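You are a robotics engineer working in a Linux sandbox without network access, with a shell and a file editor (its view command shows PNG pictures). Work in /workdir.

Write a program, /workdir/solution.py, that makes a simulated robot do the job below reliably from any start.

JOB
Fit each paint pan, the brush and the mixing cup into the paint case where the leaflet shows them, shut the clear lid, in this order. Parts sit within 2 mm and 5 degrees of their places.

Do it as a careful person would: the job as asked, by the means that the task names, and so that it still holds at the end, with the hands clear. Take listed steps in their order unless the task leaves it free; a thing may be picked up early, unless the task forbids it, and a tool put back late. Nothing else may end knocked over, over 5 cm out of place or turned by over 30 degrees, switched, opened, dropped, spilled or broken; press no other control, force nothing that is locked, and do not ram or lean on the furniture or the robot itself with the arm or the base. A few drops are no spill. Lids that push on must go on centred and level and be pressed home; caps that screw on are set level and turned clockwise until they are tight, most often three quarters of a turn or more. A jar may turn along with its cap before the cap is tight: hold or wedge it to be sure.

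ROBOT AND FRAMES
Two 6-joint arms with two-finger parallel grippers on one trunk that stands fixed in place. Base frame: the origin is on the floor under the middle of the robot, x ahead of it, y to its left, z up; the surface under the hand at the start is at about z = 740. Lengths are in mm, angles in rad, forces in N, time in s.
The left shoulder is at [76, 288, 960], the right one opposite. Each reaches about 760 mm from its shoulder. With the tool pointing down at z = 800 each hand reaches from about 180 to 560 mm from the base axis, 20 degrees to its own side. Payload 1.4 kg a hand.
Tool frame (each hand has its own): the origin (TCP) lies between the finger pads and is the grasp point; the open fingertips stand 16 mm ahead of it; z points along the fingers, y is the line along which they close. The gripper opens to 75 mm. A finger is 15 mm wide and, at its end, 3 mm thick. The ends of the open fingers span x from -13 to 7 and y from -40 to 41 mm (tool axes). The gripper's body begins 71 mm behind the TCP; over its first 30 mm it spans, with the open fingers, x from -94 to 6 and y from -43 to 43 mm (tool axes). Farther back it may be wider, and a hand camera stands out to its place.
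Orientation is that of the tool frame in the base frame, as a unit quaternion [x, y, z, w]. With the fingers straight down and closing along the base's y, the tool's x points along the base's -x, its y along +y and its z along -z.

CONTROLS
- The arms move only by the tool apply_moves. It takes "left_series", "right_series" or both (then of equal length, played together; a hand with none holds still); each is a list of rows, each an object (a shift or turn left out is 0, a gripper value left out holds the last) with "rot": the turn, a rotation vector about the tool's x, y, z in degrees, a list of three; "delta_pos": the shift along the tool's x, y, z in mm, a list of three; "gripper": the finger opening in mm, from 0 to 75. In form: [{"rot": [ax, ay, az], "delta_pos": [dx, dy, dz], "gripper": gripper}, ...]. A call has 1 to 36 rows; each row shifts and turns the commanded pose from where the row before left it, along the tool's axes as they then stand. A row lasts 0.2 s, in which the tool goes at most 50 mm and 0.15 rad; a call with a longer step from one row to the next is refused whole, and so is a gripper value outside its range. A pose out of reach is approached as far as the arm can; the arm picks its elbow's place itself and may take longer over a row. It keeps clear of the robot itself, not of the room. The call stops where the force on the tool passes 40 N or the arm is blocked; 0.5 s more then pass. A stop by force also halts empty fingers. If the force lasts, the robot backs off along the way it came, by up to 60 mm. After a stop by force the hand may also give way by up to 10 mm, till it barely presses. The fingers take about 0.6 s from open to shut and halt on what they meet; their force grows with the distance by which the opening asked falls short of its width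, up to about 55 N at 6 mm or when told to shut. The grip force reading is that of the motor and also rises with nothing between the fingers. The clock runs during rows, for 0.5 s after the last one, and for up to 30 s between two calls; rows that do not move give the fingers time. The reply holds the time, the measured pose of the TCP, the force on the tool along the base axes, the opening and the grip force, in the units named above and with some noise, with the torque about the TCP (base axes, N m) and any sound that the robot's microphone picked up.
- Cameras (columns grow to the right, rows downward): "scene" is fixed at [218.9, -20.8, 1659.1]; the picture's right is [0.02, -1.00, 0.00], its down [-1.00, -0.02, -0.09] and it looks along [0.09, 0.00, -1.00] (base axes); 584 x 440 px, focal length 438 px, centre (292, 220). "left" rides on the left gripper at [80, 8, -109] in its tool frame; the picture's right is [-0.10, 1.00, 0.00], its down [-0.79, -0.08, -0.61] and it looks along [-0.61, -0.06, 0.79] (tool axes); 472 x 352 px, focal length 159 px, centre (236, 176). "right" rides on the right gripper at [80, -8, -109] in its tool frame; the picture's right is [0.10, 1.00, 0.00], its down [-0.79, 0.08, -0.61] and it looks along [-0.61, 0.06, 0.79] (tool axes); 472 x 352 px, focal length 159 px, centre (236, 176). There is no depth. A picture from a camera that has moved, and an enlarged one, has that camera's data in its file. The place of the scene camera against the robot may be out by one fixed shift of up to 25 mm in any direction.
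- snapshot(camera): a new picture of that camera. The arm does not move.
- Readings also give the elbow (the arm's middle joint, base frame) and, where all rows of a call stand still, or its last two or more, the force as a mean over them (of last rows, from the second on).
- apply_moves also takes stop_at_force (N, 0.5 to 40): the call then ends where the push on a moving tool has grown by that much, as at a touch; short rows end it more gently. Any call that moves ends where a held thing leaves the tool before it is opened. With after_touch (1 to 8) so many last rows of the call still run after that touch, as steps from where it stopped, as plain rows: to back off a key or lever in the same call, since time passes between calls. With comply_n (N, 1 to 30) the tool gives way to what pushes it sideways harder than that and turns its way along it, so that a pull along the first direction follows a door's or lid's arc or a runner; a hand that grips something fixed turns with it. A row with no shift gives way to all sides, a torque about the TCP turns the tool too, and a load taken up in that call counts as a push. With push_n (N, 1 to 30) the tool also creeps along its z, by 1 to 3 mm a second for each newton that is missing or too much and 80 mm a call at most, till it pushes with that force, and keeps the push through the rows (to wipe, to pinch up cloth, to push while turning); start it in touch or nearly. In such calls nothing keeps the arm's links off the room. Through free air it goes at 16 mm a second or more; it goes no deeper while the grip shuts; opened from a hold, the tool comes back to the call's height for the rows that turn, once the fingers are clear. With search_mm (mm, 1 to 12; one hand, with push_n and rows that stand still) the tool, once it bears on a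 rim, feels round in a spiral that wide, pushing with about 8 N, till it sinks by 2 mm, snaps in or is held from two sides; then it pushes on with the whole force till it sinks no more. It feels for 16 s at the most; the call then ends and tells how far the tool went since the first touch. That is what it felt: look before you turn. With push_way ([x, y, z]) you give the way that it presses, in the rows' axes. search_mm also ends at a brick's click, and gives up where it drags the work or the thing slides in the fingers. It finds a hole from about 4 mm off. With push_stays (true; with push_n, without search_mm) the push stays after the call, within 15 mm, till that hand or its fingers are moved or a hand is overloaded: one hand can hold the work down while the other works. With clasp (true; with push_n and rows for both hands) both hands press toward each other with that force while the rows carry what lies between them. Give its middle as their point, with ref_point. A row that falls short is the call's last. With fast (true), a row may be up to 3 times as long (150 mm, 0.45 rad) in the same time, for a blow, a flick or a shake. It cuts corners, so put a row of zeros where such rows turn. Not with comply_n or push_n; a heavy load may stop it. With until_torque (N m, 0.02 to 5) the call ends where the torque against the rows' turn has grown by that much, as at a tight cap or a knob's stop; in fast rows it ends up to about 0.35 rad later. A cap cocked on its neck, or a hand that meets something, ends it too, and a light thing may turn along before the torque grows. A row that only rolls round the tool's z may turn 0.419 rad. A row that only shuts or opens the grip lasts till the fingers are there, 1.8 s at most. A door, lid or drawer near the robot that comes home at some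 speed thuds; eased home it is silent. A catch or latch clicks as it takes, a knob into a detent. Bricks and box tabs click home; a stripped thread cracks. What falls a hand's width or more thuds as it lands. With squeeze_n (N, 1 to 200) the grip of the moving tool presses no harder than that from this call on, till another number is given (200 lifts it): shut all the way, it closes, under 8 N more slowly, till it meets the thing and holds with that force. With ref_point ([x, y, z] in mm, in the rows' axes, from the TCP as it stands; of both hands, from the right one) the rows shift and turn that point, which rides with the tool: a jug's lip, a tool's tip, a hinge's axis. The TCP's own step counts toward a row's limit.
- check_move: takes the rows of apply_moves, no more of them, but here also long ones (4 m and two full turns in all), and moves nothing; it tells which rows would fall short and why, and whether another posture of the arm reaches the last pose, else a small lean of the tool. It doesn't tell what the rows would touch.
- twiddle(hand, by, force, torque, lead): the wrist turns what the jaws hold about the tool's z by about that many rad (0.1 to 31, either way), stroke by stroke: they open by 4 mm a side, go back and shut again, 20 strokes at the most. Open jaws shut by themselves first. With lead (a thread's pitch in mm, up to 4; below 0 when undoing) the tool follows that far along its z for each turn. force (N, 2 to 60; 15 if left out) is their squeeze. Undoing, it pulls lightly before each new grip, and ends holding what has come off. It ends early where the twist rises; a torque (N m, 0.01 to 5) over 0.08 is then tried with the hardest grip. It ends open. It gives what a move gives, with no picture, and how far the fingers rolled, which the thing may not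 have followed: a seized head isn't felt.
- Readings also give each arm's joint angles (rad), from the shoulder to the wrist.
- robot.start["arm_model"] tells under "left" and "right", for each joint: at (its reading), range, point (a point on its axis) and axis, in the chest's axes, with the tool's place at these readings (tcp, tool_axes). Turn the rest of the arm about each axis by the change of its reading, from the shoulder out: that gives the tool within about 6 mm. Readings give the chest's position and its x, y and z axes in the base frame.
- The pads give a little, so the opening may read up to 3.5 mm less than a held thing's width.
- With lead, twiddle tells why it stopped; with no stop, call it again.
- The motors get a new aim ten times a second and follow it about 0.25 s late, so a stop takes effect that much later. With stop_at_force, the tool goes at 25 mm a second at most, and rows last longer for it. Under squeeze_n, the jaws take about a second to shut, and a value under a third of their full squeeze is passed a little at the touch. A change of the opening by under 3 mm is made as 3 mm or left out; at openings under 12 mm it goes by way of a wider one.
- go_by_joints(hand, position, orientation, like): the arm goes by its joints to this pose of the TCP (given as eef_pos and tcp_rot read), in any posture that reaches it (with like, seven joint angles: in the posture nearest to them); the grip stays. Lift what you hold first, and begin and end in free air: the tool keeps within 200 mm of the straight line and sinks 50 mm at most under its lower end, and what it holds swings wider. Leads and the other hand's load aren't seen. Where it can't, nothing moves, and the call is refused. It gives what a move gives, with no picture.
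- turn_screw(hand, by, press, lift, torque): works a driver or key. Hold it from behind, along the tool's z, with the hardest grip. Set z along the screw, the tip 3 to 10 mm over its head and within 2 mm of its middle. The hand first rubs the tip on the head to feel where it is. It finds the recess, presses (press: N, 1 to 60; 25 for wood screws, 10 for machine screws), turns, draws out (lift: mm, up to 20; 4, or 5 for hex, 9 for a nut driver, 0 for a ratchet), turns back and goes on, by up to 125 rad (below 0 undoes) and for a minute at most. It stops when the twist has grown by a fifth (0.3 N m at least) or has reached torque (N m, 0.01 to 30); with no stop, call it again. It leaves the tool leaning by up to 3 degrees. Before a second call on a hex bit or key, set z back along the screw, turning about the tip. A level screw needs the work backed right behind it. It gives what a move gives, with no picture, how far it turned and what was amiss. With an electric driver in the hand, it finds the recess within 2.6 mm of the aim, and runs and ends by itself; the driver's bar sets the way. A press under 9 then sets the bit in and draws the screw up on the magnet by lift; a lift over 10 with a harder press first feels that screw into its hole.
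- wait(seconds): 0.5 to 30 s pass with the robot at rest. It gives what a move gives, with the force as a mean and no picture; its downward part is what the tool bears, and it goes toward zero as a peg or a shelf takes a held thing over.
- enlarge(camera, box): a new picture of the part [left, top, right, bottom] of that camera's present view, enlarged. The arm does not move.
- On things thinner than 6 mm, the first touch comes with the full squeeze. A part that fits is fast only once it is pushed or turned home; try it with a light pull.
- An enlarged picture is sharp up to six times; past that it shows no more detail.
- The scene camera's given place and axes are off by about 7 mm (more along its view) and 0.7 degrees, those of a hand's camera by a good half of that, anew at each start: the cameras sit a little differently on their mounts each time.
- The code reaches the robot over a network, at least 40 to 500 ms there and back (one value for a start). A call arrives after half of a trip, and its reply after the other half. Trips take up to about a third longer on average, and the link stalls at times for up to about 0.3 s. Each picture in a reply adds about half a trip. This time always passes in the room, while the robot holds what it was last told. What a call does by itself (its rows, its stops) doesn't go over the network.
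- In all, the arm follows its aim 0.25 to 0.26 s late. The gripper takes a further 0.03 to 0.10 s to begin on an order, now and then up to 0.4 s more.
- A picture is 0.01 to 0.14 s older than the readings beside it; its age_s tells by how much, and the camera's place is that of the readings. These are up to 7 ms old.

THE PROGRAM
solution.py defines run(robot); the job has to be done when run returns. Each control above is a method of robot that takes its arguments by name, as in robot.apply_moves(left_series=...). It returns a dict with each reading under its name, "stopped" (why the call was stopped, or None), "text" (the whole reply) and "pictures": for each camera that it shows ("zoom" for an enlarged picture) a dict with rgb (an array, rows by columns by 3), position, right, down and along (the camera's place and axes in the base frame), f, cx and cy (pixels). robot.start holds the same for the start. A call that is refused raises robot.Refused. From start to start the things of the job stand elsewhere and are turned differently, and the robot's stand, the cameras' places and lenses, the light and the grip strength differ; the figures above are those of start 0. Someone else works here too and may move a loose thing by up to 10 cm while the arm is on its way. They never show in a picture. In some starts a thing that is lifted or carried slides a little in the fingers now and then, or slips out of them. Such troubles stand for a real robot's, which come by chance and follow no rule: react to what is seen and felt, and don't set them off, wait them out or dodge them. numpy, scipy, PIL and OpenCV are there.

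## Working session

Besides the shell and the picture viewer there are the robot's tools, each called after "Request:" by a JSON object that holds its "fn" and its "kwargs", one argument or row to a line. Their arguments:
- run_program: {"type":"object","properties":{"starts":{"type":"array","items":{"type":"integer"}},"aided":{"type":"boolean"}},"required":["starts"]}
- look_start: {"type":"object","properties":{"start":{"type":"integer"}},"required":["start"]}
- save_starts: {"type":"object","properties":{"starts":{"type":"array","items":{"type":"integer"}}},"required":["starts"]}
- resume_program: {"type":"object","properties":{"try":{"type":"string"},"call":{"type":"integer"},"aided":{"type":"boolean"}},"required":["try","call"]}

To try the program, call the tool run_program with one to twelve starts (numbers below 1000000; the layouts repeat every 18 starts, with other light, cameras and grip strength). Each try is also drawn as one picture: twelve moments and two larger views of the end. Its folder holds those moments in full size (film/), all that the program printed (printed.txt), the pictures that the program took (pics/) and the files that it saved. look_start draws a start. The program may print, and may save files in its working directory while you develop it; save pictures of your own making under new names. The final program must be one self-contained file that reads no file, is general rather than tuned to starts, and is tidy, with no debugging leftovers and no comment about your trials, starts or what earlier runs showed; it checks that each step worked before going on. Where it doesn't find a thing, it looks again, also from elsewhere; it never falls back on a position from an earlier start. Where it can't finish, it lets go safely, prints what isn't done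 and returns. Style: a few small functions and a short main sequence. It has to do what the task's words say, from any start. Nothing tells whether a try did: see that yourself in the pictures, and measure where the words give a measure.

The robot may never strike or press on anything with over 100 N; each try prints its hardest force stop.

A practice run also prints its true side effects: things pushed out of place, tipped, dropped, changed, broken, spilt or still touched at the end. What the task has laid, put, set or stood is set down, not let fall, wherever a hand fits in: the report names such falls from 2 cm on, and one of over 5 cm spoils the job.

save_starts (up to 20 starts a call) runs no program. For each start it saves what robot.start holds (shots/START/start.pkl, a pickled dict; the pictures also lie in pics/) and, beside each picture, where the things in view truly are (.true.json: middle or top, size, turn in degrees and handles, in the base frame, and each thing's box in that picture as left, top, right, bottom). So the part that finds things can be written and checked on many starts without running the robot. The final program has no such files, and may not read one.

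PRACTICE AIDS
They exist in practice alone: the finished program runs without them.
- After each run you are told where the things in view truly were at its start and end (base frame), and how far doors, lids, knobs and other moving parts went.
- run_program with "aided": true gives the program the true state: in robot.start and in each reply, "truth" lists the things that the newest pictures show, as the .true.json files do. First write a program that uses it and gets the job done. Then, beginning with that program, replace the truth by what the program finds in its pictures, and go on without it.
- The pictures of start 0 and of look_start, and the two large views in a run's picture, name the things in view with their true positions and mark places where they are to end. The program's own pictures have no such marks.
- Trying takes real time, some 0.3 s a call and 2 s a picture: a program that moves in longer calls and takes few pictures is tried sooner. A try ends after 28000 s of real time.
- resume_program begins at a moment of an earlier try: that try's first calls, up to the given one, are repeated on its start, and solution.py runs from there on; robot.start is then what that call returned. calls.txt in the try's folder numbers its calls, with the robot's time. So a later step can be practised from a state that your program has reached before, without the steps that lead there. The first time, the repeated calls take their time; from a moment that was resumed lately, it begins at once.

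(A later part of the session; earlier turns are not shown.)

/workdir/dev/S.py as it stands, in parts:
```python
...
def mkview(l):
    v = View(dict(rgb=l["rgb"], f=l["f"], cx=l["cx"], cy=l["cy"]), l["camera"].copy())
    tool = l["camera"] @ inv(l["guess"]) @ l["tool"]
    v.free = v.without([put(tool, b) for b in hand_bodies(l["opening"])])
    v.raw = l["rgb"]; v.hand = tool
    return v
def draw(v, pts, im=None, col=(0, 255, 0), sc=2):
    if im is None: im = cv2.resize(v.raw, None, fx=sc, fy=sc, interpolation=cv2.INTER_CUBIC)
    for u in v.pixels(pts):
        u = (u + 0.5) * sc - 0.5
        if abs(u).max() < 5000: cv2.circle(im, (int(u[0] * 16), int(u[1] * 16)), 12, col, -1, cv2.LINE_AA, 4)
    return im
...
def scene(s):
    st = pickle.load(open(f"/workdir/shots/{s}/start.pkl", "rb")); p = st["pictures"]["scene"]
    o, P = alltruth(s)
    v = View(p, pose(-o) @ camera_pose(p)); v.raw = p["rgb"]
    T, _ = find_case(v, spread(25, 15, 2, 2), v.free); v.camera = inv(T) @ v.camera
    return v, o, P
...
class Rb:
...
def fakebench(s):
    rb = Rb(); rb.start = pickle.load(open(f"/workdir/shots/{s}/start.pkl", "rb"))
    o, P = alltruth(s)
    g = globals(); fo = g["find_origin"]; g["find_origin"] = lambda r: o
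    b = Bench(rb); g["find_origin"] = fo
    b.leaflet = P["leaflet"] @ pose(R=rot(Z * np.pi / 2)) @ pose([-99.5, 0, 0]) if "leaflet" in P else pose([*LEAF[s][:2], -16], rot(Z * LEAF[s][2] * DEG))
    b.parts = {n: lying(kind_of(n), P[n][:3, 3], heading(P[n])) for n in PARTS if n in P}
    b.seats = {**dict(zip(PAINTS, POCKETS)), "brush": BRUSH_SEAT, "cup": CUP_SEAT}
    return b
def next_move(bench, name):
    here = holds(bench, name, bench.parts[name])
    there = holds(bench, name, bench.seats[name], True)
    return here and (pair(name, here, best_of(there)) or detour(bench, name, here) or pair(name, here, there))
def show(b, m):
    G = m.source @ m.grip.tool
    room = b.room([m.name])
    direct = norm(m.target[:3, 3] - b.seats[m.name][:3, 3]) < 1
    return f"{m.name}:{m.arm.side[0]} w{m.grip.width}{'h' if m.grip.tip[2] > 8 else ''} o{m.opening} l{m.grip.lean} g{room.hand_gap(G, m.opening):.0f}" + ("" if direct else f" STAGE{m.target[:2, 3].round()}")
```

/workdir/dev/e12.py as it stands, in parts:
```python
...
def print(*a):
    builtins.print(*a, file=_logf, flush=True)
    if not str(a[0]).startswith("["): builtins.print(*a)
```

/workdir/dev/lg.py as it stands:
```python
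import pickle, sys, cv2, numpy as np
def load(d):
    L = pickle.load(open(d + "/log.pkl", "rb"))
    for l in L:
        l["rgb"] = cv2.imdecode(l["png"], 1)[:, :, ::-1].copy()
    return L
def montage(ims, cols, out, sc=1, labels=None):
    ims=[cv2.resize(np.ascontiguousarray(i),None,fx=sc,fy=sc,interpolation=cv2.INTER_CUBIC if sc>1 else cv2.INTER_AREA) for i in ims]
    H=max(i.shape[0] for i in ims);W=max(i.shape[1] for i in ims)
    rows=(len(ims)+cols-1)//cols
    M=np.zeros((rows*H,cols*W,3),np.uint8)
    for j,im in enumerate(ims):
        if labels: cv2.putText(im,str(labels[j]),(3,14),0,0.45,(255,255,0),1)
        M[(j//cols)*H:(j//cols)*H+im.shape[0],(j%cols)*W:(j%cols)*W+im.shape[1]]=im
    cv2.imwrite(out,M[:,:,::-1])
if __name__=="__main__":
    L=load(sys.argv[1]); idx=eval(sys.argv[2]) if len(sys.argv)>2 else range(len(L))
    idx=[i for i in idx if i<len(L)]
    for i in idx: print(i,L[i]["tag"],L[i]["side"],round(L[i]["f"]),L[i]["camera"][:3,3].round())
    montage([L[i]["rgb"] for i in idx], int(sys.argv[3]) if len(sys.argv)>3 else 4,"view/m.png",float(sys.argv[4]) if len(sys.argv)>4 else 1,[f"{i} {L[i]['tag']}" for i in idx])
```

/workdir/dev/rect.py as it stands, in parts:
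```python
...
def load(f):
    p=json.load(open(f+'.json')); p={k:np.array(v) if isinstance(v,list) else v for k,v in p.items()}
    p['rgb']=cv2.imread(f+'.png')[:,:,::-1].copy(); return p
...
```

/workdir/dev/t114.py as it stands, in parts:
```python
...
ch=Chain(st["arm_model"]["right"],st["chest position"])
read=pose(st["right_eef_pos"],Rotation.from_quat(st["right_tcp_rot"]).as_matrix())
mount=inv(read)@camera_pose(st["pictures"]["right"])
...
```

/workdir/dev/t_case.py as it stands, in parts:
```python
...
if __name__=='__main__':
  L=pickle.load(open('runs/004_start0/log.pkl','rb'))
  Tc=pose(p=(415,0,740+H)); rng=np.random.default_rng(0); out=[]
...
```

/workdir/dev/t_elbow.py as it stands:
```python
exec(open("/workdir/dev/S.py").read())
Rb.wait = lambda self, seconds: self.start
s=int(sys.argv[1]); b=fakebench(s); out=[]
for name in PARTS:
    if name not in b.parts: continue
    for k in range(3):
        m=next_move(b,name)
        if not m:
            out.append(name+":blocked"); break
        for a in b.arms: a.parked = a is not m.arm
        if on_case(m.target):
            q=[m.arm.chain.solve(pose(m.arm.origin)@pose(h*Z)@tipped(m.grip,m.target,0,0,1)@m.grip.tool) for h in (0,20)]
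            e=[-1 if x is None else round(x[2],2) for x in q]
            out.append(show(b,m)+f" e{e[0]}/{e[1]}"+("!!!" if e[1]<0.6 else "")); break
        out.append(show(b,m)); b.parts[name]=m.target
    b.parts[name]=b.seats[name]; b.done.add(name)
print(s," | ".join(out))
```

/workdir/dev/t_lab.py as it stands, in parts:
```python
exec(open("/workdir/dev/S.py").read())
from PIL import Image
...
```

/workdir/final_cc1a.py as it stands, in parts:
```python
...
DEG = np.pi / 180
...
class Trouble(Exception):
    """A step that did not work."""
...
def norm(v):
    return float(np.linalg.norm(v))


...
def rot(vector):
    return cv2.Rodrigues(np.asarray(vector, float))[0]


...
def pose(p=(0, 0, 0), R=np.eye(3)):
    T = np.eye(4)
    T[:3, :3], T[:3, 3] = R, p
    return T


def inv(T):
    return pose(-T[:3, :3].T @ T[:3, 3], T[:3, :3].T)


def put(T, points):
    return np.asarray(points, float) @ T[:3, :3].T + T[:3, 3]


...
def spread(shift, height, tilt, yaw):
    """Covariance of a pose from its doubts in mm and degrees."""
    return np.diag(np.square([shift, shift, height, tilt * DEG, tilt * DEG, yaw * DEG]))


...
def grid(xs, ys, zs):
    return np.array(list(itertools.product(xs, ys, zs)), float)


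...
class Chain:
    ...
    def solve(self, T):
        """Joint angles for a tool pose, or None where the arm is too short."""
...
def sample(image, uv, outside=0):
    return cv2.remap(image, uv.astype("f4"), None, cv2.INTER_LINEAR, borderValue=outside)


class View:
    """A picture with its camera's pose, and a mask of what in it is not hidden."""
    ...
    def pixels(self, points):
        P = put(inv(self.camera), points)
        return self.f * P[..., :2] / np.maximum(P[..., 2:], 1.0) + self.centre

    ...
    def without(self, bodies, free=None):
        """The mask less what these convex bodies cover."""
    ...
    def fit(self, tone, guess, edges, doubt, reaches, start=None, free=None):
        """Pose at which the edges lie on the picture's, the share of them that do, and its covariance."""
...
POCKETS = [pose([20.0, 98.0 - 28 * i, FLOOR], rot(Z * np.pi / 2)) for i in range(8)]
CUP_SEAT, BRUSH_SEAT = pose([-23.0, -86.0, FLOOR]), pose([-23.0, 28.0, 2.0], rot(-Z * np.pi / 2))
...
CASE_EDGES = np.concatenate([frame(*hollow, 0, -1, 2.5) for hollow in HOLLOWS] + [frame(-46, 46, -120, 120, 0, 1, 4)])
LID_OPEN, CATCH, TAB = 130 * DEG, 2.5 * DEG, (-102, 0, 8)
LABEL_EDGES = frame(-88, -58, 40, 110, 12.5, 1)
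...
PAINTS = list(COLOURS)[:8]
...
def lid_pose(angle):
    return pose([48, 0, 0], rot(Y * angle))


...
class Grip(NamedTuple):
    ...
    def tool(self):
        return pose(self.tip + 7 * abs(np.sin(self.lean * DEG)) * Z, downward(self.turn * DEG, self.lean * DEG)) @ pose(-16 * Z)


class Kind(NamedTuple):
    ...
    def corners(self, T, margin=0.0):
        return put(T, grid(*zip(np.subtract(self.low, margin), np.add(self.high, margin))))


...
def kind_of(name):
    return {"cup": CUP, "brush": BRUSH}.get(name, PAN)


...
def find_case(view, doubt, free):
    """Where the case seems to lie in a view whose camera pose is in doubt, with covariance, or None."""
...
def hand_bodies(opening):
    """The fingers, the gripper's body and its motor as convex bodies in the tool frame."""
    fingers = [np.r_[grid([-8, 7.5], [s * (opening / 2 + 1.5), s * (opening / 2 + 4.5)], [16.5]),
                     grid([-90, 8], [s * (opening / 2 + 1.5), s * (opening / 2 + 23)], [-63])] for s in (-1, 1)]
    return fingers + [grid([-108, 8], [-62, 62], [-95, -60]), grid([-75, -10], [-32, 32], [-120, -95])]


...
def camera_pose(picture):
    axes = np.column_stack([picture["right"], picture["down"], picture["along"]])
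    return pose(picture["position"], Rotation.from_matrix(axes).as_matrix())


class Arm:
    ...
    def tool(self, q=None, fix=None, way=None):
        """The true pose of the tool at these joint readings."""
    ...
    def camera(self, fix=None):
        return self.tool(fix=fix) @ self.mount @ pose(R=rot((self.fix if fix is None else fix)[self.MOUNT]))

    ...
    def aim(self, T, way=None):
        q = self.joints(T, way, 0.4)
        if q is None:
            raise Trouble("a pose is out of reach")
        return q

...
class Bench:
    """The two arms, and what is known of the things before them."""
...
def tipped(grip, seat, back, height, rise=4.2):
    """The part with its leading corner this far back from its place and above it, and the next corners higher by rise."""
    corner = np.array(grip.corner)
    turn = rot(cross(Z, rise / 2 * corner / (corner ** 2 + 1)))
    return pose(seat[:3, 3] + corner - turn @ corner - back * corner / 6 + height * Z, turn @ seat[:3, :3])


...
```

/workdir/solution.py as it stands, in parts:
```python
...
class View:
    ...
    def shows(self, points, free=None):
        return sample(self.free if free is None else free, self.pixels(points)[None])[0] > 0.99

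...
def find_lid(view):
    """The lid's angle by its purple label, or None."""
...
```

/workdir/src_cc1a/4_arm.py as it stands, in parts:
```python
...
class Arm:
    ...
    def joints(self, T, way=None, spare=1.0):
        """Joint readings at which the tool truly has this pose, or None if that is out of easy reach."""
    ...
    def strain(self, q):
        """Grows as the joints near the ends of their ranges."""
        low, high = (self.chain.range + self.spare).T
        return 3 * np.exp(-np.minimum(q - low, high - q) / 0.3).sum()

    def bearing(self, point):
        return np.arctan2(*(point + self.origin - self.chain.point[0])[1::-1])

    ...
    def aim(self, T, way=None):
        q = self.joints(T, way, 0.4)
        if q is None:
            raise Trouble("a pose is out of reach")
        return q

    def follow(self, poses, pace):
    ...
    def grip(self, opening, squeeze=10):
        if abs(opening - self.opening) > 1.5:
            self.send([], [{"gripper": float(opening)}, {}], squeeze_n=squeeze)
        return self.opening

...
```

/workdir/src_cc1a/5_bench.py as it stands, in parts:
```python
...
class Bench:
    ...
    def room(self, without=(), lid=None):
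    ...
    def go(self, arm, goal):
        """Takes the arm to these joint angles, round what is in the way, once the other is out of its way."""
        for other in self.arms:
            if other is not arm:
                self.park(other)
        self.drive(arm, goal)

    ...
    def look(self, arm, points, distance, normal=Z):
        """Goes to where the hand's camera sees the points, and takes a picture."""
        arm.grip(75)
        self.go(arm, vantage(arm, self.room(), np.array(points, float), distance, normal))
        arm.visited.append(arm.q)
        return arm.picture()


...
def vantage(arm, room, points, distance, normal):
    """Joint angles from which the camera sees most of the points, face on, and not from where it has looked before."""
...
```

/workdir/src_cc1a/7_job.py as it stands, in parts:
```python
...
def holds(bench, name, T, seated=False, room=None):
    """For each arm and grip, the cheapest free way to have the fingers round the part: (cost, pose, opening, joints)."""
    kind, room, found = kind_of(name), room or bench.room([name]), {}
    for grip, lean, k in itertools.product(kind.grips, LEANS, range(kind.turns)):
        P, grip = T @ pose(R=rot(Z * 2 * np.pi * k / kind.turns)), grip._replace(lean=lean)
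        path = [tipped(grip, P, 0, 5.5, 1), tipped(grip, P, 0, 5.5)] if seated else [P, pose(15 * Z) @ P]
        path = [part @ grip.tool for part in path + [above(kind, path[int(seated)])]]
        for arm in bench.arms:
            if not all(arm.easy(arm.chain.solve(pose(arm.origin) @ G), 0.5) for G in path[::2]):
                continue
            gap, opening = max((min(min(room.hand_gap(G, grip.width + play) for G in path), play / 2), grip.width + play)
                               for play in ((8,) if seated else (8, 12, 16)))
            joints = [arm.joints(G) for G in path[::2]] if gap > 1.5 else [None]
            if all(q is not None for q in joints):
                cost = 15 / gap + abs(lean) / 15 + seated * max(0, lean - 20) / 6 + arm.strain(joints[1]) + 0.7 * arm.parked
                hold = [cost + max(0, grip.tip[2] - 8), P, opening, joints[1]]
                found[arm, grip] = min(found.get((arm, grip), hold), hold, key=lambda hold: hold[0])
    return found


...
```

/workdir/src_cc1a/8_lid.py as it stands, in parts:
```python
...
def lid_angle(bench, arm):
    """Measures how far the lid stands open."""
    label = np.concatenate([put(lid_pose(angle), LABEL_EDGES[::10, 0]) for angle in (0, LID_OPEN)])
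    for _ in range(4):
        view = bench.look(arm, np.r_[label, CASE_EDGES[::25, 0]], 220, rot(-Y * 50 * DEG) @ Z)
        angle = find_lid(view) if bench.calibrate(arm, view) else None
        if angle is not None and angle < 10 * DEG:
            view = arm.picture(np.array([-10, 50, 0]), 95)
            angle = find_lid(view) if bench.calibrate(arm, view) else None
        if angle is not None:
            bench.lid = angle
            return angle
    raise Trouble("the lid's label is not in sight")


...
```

```bash
cd /workdir && python - <<'EOF'
def rep(p,old,new):
    s=open(p).read(); assert s.count(old)==1,(p,old); open(p,'w').write(s.replace(old,new))
rep('src/7_job.py','''                cost = 15 / gap + abs(lean) / 15 + seated * max(0, lean - 20) / 6 + arm.strain(joints[1]) + 0.7 * arm.parked
                hold = [cost + max(0, grip.tip[2] - 8), P, opening, joints[1]]
''','''                cost = 15 / gap + abs(lean) / 15 + seated * max(0, lean - 20) / 6 + max(0, grip.tip[2] - 8)
                hold = [cost + max(map(arm.strain, joints)) + 0.7 * arm.parked, P, opening, joints[1]]
''')
rep('src/4_arm.py','''        q = self.joints(T, way, 0.4)
        if q is None:
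            raise Trouble("a pose is out of reach")
        return q
''','''        """Joint readings for this pose; at the edge of the arm's reach the hand leans a little about its fingertips."""
        tip, across = put(T, 16 * Z), rot(Z * self.bearing(T[:3, 3])) @ Y
        for lean in sorted(range(-8, 9), key=abs):
            R = rot(across * lean * DEG)
            q = self.joints(pose(tip - R @ tip, R) @ T, way, 0.4)
            if q is not None:
                return q
        raise Trouble("a pose is out of reach")
''')
rep('src/5_bench.py','''        arm.grip(75)
        self.go(arm, vantage(arm, self.room(), np.array(points, float), distance, normal))
''','''        self.go(arm, vantage(arm, self.room(), np.array(points, float), distance, normal))
        arm.grip(75)
''')
EOF
seq 0 17 | OMP_NUM_THREADS=1 xargs -P 2 -n 1 python dev/t_elbow.py | sort -n > view/plan_new.txt; python - <<'EOF'
for a,b in zip(open('/workdir/view/plan_old.txt'),open('/workdir/view/plan_new.txt')):
    s,a=a.strip().split(' ',1); b=b.strip().split(' ',1)[1]
    A,B=a.split(' | '),b.split(' | ')
    print(s,'-',[x for x in A if x not in B],'\n   +',[x for x in B if x not in A])
EOF
```

```text
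0 - ['yellow:r w36 o52 l22 g8 e1.22/1.19', 'brown:l w36 o52 l12 g8 e0.88/0.85'] 
   + ['yellow:r w36 o52 l12 g8 e0.93/0.89', 'brown:r w36 o48 l0 g8 e1.28/1.26']
1 - ['orange:l w36 o52 l0 g8 e1.13/1.1', 'brown:l w36 o52 l22 g8 e0.85/0.82'] 
   + ['orange:l w36 o52 l12 g8 e1.39/1.37', 'brown:l w24 o40 l0 g8 STAGE[-90.  60.]', 'brown:r w36 o52 l0 g8 e1.48/1.46']
2 - ['purple:r w24 o40 l0 g8 STAGE[-120. -120.]', 'purple:l w36 o52 l0 g8 e1.32/1.3', 'cup:r w32 o48 l0 g8 e1.21/1.18'] 
   + ['purple:r w36 o52 l22 g8 e1.13/1.1', 'cup:r w32 o48 l0 g8 e1.35/1.33']
3 - ['orange:l w36 o48 l12 g6 e1.51/1.49', 'brown:l w36 o52 l0 g8 e0.76/0.71'] 
   + ['orange:l w36 o52 l22 g8 e1.58/1.56', 'brown:l w36 o52 l12 g8 e1.1/1.07']
4 - ['yellow:r w36 o52 l0 g8 STAGE[-120. -120.]', 'yellow:l w36 o52 l12 g8 e1.15/1.12', 'brown:l w36 o52 l22 g8 e0.77/0.73', 'black:l w36 o52 l30 g8 e0.85/0.82', 'brush:r w12 o28 l-12 g2 STAGE[-120. -120.]', 'brush:r w12 o28 l12 g2 e1.12/1.09', 'cup:r w32 o48 l0 g8 e1.31/1.28'] 
   + ['yellow:l w36 o52 l30 g8 e1.44/1.42', 'brown:l w24 o40 l0 g8 STAGE[-90.  60.]', 'brown:r w36 o52 l12 g8 e1.18/1.15', 'black:l w24 o40 l0 g8 STAGE[-90.  60.]', 'black:r w36 o52 l12 g8 e1.28/1.26', 'brush:r w12 o28 l0 g2 e0.71/0.67', 'cup:r w32 o48 l0 g8 e1.41/1.39']
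5 - ['blue:l w36 o52 l12 g8 e0.84/0.8', 'brown:l w36 o52 l22 g8 e0.77/0.73', 'black:l w36 o52 l30 g8 e0.85/0.82', 'cup:r w32 o48 l0 g8 e1.31/1.28'] 
   + ['blue:l w36 o52 l22 g8 e1.12/1.09', 'brown:r w36 o52 l12 g8 e1.17/1.15', 'black:r w36 o52 l30 g8 e1.5/1.48', 'cup:r w32 o48 l0 g8 e1.41/1.39']
6 - ['brown:l w36 o52 l22 g8 e0.86/0.82'] 
   + ['brown:l w36 o52 l-12 g8 e1.03/1.0']
7 - ['green:l w36 o52 l0 g8 e1.22/1.2', 'purple:r w24 o40 l0 g8 STAGE[ -30. -180.]', 'purple:l w36 o52 l22 g8 e1.38/1.35', 'brown:l w36 o52 l0 g8 e0.76/0.71'] 
   + ['green:l w36 o52 l12 g8 e1.4/1.37', 'purple:l w36 o52 l30 g8 e1.48/1.46', 'brown:l w36 o52 l12 g8 e1.1/1.07']
8 - ['brown:l w36 o52 l0 g8 e0.84/0.81'] 
   + ['brown:l w36 o52 l12 g8 e1.21/1.18']
9 - ['red:l w36 o52 l0 g8 e1.34/1.32', 'yellow:l w36 o52 l0 g8 e1.13/1.11', 'blue:l w36 o52 l0 g8 e0.81/0.77', 'black:l w36 o52 l22 g8 e0.93/0.9'] 
   + ['red:l w24 o40 l12 g8 e1.46/1.44', 'yellow:l w36 o52 l12 g8 e1.33/1.31', 'blue:l w36 o52 l12 g8 e1.13/1.1', 'black:r w36 o52 l22 g8 e1.27/1.25']
10 - ['brown:l w36 o48 l12 g8 e0.79/0.75'] 
   + ['brown:r w36 o48 l12 g7 e0.92/0.88']
11 - ['black:l w36 o52 l30 g8 e0.93/0.91'] 
   + ['black:l w36 o52 l12 g8 STAGE[-90.  60.]', 'black:r w36 o52 l0 g8 e1.58/1.56']
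12 - ['cup:r w32 o48 l0 g8 e1.01/0.98'] 
   + ['cup:r w32 o48 l12 g8 e1.25/1.23']
13 - ['yellow:r w36 o52 l0 g8 STAGE[-90.  60.]', 'yellow:l w36 o52 l0 g8 e1.25/1.22', 'brown:l w36 o52 l12 g8 e0.88/0.85'] 
   + ['yellow:r w36 o52 l22 g8 e1.22/1.19', 'brown:r w36 o52 l22 g8 e1.64/1.62']
14 - ['blue:l w36 o52 l-22 g8 e0.96/0.94', 'cup:r w32 o48 l0 g8 e1.21/1.18'] 
   + ['blue:l w36 o52 l-22 g8 STAGE[-90.  60.]', 'blue:l w36 o52 l0 g8 e1.44/1.42', 'cup:r w32 o48 l0 g8 e1.35/1.33']
15 - [] 
   + []
16 - ['red:r w36 o52 l0 g8 STAGE[ -90. -180.]', 'red:r w24 o40 l30 g8 e0.92/0.89', 'purple:l w36 o52 l22 g8 e0.97/0.94', 'brown:l w36 o52 l22 g8 e0.77/0.73', 'black:l w36 o52 l30 g8 e0.86/0.83', 'cup:r w32 o48 l0 g8 e1.31/1.28'] 
   + ['red:r w36 o52 l0 g8 STAGE[ -60. -180.]', 'red:l w24 o40 l30 g8 e1.78/1.76', 'purple:r w36 o52 l12 g8 e1.05/1.02', 'brown:r w36 o52 l12 g8 e1.18/1.15', 'black:l w36 o52 l22 g8 STAGE[-90.  60.]', 'black:r w36 o52 l12 g8 e1.28/1.26', 'cup:r w32 o48 l0 g8 e1.41/1.39']
17 - ['yellow:r w36 o52 l12 g8 STAGE[-120. -120.]', 'yellow:l w36 o52 l22 g8 e0.6/0.54!!!'] 
   + ['yellow:l w36 o52 l36 g8 e0.78/0.75']
```

Request:
{"fn": "save_starts", "kwargs": {
  "starts": [109,114]
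}}

```text
shots/109: start.pkl, pics/000_scene.true.json, pics/000_right.true.json, pics/000_left.true.json
shots/114: start.pkl, pics/000_scene.true.json, pics/000_right.true.json, pics/000_left.true.json
```

```bash
cd /workdir && cat > dev/t114b.py <<'EOF'
exec(open("/workdir/dev/S.py").read())
from PIL import Image
Rb.wait = lambda self, seconds: self.start
def bench_from(s, run, i):
    L=pickle.load(open(run+"/log.pkl","rb")); l=L[i]
    rb=Rb(); rb.start=pickle.load(open(f"/workdir/shots/{s}/start.pkl","rb"))
    globals()["find_origin"]=lambda r: l["origin"]
    b=Bench(rb)
    for a in b.arms:
        k=[x for x in L[:i+1] if x["side"]==a.side][-1]
        a.fix,a.mount,a.q,a.looked_from,a.parked=k["fix"],k["mount"],k["q"],k["q"],a.side!=l["side"]
    b.parts,b.leaflet,b.lid=l["parts"],l["leaflet"],l["lid"]
    b.seats={**dict(zip(PAINTS, POCKETS)), "brush": BRUSH_SEAT, "cup": CUP_SEAT}
    return b
b=bench_from(114,"/workdir/runs/040_start114",116)
m=next_move(b,"cup"); print(show(b,m), m.arm.joints(tipped(m.grip,m.target,0,-3,1)@m.grip.tool,None,0.1))
arm=b.arms[1]; arm.q=np.array([0.61,1.40,0.34,1.26,1.6,0.03])
for h in (10,20,36):
    q=arm.aim(pose(h*Z)@arm.tool()); print(h,q,put(arm.tool(q),16*Z)-put(arm.tool(),16*Z), put(arm.tool((q+arm.q)/2),16*Z)-put(arm.tool(),16*Z))
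b=bench_from(109,"/workdir/runs/040_start109",63); arm=b.arms[1]
st=b.robot.start; read=pose(st["right_eef_pos"],Rotation.from_quat(st["right_tcp_rot"]).as_matrix()); m0=inv(read)@camera_pose(st["pictures"]["right"])
ims=[]
for n in (253,256,258,260):
    f=f"/workdir/runs/039_start109/pics/{n}_right.png"
    p=json.load(open(f[:-3]+"json")); p["rgb"]=np.array(Image.open(f).convert("RGB"))
    arm.q=arm.chain.solve(camera_pose(p)@inv(m0))
    v=View(p,arm.camera()); v.raw=p["rgb"]; v.free=v.without([put(arm.tool(),x) for x in hand_bodies(75)])
    free=v.without([kind_of(k).corners(T,1.0) for k,T in b.parts.items() if norm(T[:2,3])<220])
    c=find_case(v,spread(2,2,0.6,0.6),free)
    if c: v.camera=inv(c[0])@v.camera
    inside = grid([-85, -73, -61], np.linspace(44, 106, 8), [12.5])
    outside = np.r_[grid([-93, -53], np.linspace(44, 106, 8), [12.5]), grid([-80, -66], [35, 115], [12.5])]
    sc=[]
    for angle in np.arange(132)*DEG:
        a_, b_ = (sample(v.tone["purple"], v.pixels(put(lid_pose(angle), points))[None])[0] for points in (inside, outside))
        sc.append(np.percentile(a_, 35) - np.percentile(b_, 75) + 0.2 * (a_.mean() - b_.mean()))
    T, share, _ = v.fit("purple", lid_pose(np.argmax(sc)*DEG), lambda eye: LABEL_EDGES, np.diag(np.square([0.3, 1, 0.1, 1e-4, 4 * DEG, 1e-4])), (8, 5, 3, 2))
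    print(n,bool(c),np.argmax(sc),round(max(sc),1),round(share,2),round(max(sc[:110]),1),v.camera[:3,3].round())
    ims.append(draw(v,np.r_[CASE_EDGES[::3,0],put(lid_pose(LID_OPEN),LABEL_EDGES[::3,0])]))
montage(ims,2,"/workdir/view/m.png",0.9)
EOF
python dev/t114b.py
```

```text
cup:r w32 o48 l22 g8 [0.63 1.02 1.16 0.58 1.62 0.02]
10 [0.61 1.31 0.48 1.19 1.6  0.03] [-0.01 -0.   10.  ] [0.28 0.19 5.05]
20 [0.61 1.32 0.43 1.24 1.6  0.03] [-0.01 -0.   20.  ] [ 0.18  0.12 10.03]
36 [0.61 1.26 0.49 1.22 1.6  0.03] [-0.01 -0.   36.  ] [ 0.53  0.36 18.12]
253 True 129 5.4 0.25 4.7 [-166.   58.  119.]
256 True 4 9.0 0.23 9.0 [-159.   86.   99.]
258 True 131 8.6 0.4 4.7 [-169.   93.  130.]
260 True 12 6.4 0.23 6.4 [-168.    7.  172.]
```

View /workdir/view/m.png

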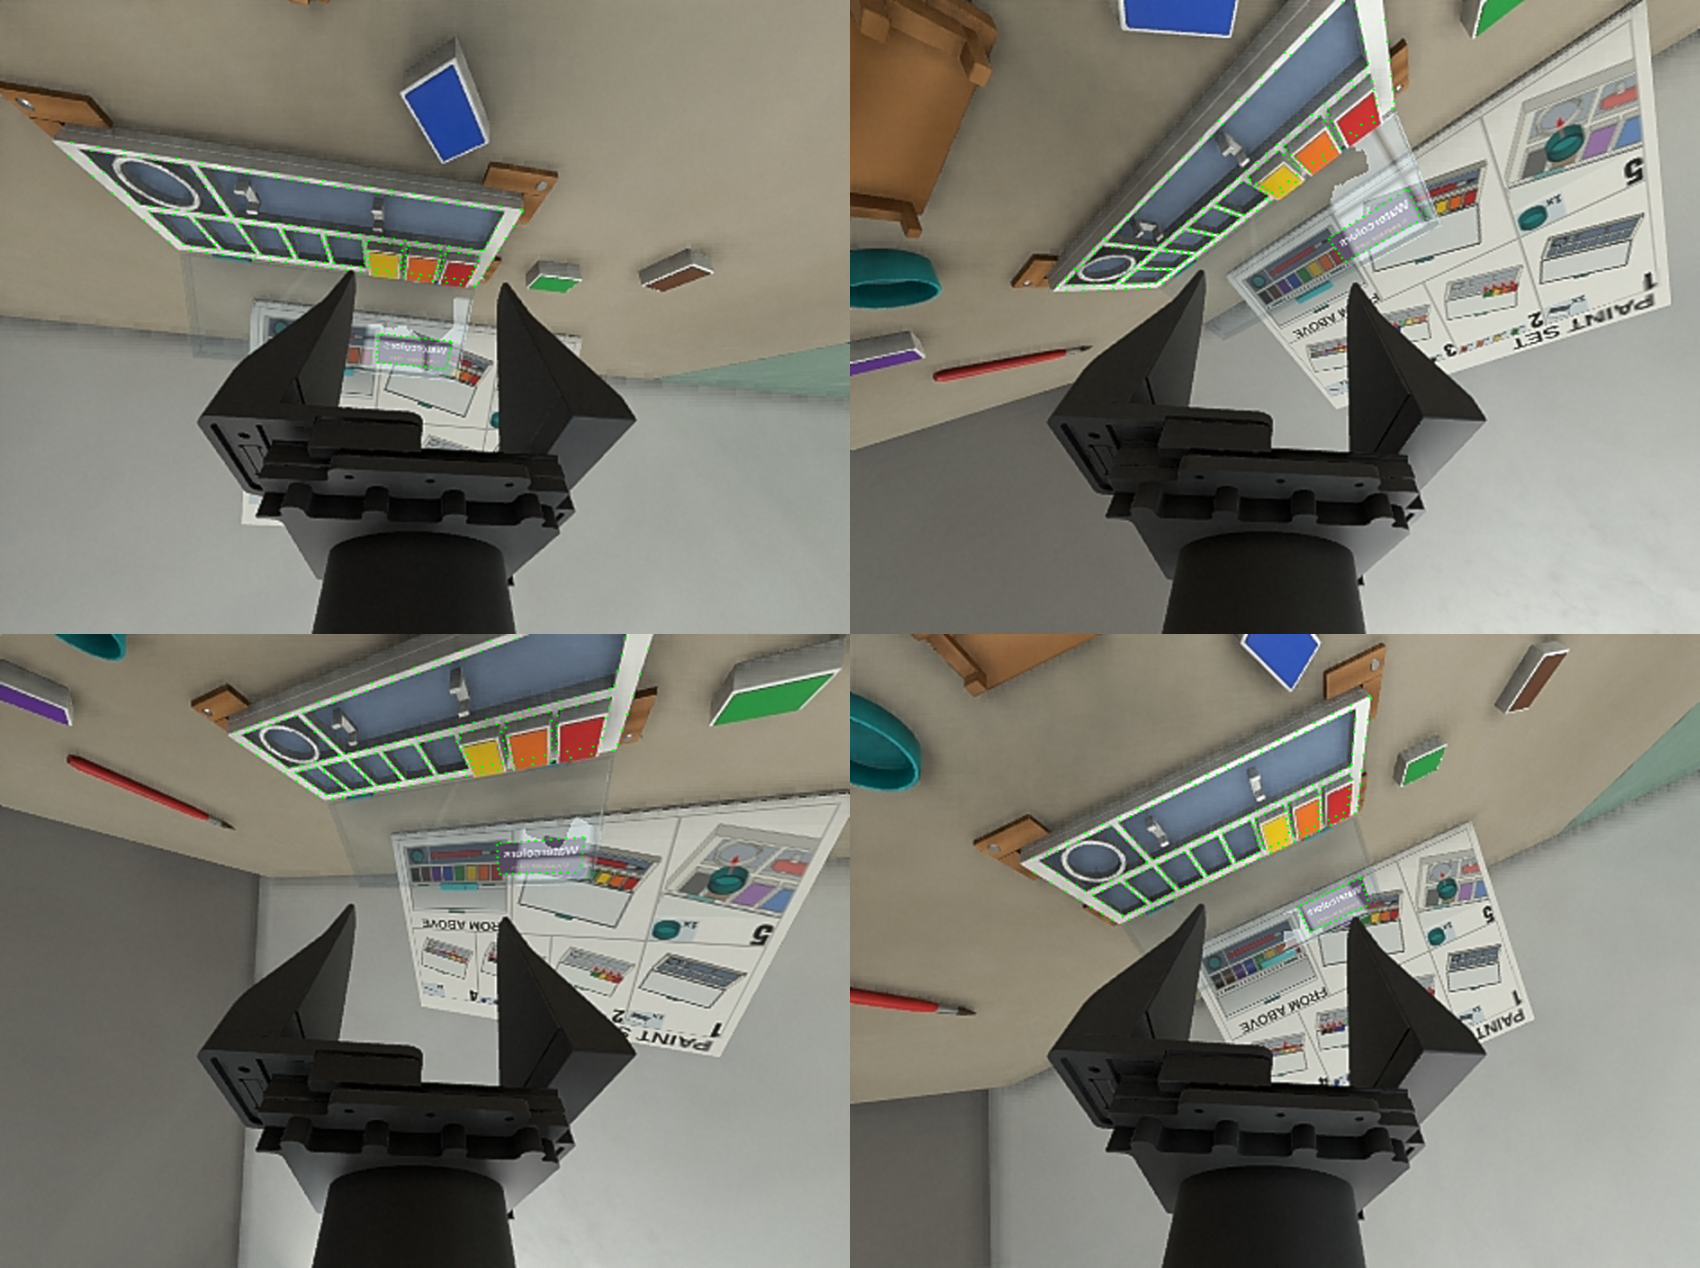

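```bash
cd /workdir && md5sum solution.py && diff -r src_cc1a src; cat > dev/t_lab2.py <<'EOF'
exec(open("/workdir/dev/S.py").read())
rows=[]
for r in sorted(glob.glob("/workdir/runs/0[234][039]_*/log.pkl")):
    L=pickle.load(open(r,"rb"))
    for i,l in enumerate(L):
        if not l["tag"].endswith("look") or l["lid"]<2: continue
        l["rgb"]=cv2.imdecode(l["png"],1)[:,:,::-1].copy()
        v=mkview(l); P=put(lid_pose(LID_OPEN),LABEL_EDGES[:,0])
        if not v.shows(P).all(): continue
        d=v.camera[:3,3]-P.mean(0)
        if norm(d)>330: continue
        a=find_lid(v)
        rows.append((r.split("/")[-2],i,np.degrees(np.arctan2(-d[0],d[2])),np.degrees(np.arcsin(d[1]/norm(d))),norm(d),None if a is None else a/DEG))
for r in rows:
    if "109" in r[0] or "73" in r[0] or (r[5] is not None and r[5]<110): print(r[0],r[1],*np.round(r[2:5]),r[5] and round(r[5]))
for lo,hi in ((-60,0),(0,15),(15,30),(30,45),(45,60),(60,90)):
    for name,side in (("front",lambda s:abs(s)<25),("side",lambda s:abs(s)>=25)):
        R=[r for r in rows if lo<=r[2]<hi and side(r[3])]
        print(lo,hi,name,len(R),"found",sum(r[5] is not None and r[5]>110 for r in R),"wrong",sum(r[5] is not None and r[5]<=110 for r in R))
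EOF
timeout 560 python dev/t_lab2.py
```

```text
cc1aebb450cc9242a771f13ce1cb951b  solution.py
diff -r src_cc1a/4_arm.py src/4_arm.py
163,166c163,170
<         q = self.joints(T, way, 0.4)
<         if q is None:
<             raise Trouble("a pose is out of reach")
<         return q
---
>         """Joint readings for this pose; at the edge of the arm's reach the hand leans a little about its fingertips."""
>         tip, across = put(T, 16 * Z), rot(Z * self.bearing(T[:3, 3])) @ Y
>         for lean in sorted(range(-8, 9), key=abs):
>             R = rot(across * lean * DEG)
>             q = self.joints(pose(tip - R @ tip, R) @ T, way, 0.4)
>             if q is not None:
>                 return q
>         raise Trouble("a pose is out of reach")
diff -r src_cc1a/5_bench.py src/5_bench.py
125d124
<         arm.grip(75)
126a126
>         arm.grip(75)
diff -r src_cc1a/7_job.py src/7_job.py
40,41c40,41
<                 cost = 15 / gap + abs(lean) / 15 + seated * max(0, lean - 20) / 6 + arm.strain(joints[1]) + 0.7 * arm.parked
<                 hold = [cost + max(0, grip.tip[2] - 8), P, opening, joints[1]]
---
>                 cost = 15 / gap + abs(lean) / 15 + seated * max(0, lean - 20) / 6 + max(0, grip.tip[2] - 8)
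>                 hold = [cost + max(map(arm.strain, joints)) + 0.7 * arm.parked, P, opening, joints[1]]
033_start73 1 39.0 -8.0 306.0 122
033_start73 9 55.0 -21.0 236.0 130
033_start73 10 33.0 -3.0 328.0 127
033_start73 12 56.0 -16.0 257.0 130
033_start73 14 23.0 -9.0 231.0 127
033_start73 57 67.0 -2.0 291.0 129
033_start73 116 31.0 -36.0 233.0 128
040_start109 1 39.0 -7.0 303.0 120
040_start109 10 32.0 -3.0 329.0 126
040_start109 12 56.0 -16.0 259.0 131
040_start109 22 -7.0 -21.0 197.0 129
040_start109 63 44.0 -20.0 283.0 131
-60 0 front 3 found 3 wrong 0
-60 0 side 0 found 0 wrong 0
0 15 front 2 found 2 wrong 0
0 15 side 4 found 3 wrong 0
15 30 front 2 found 2 wrong 0
15 30 side 10 found 10 wrong 0
30 45 front 35 found 35 wrong 0
30 45 side 25 found 25 wrong 0
45 60 front 28 found 28 wrong 0
45 60 side 15 found 15 wrong 0
60 90 front 29 found 12 wrong 0
60 90 side 10 found 10 wrong 0
```

```bash
cd /workdir && python - <<'EOF'
def rep(p,old,new):
    s=open(p).read(); assert s.count(old)==1,(p,old); open(p,'w').write(s.replace(old,new))
rep('src/8_lid.py','''    """Measures how far the lid stands open."""
''','''    """Measures how far the lid stands open: from low down to tell ajar from shut, from higher up to avoid its glare when open."""
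    facing = rot(-Y * (50 if bench.lid < LID_OPEN / 2 else 20) * DEG) @ Z
''')
rep('src/8_lid.py','220, rot(-Y * 50 * DEG) @ Z)','220, facing)')
EOF
cat src/[0-9]_*.py > solution.py && python -c "import solution" && rm -rf __pycache__; md5sum solution.py; awk '{ if (length($0)>130) print FILENAME": "FNR" "length($0) }' solution.py
```

```text
177c39f70987b7651a70cdb6837db931  solution.py
solution.py: 775 131
```

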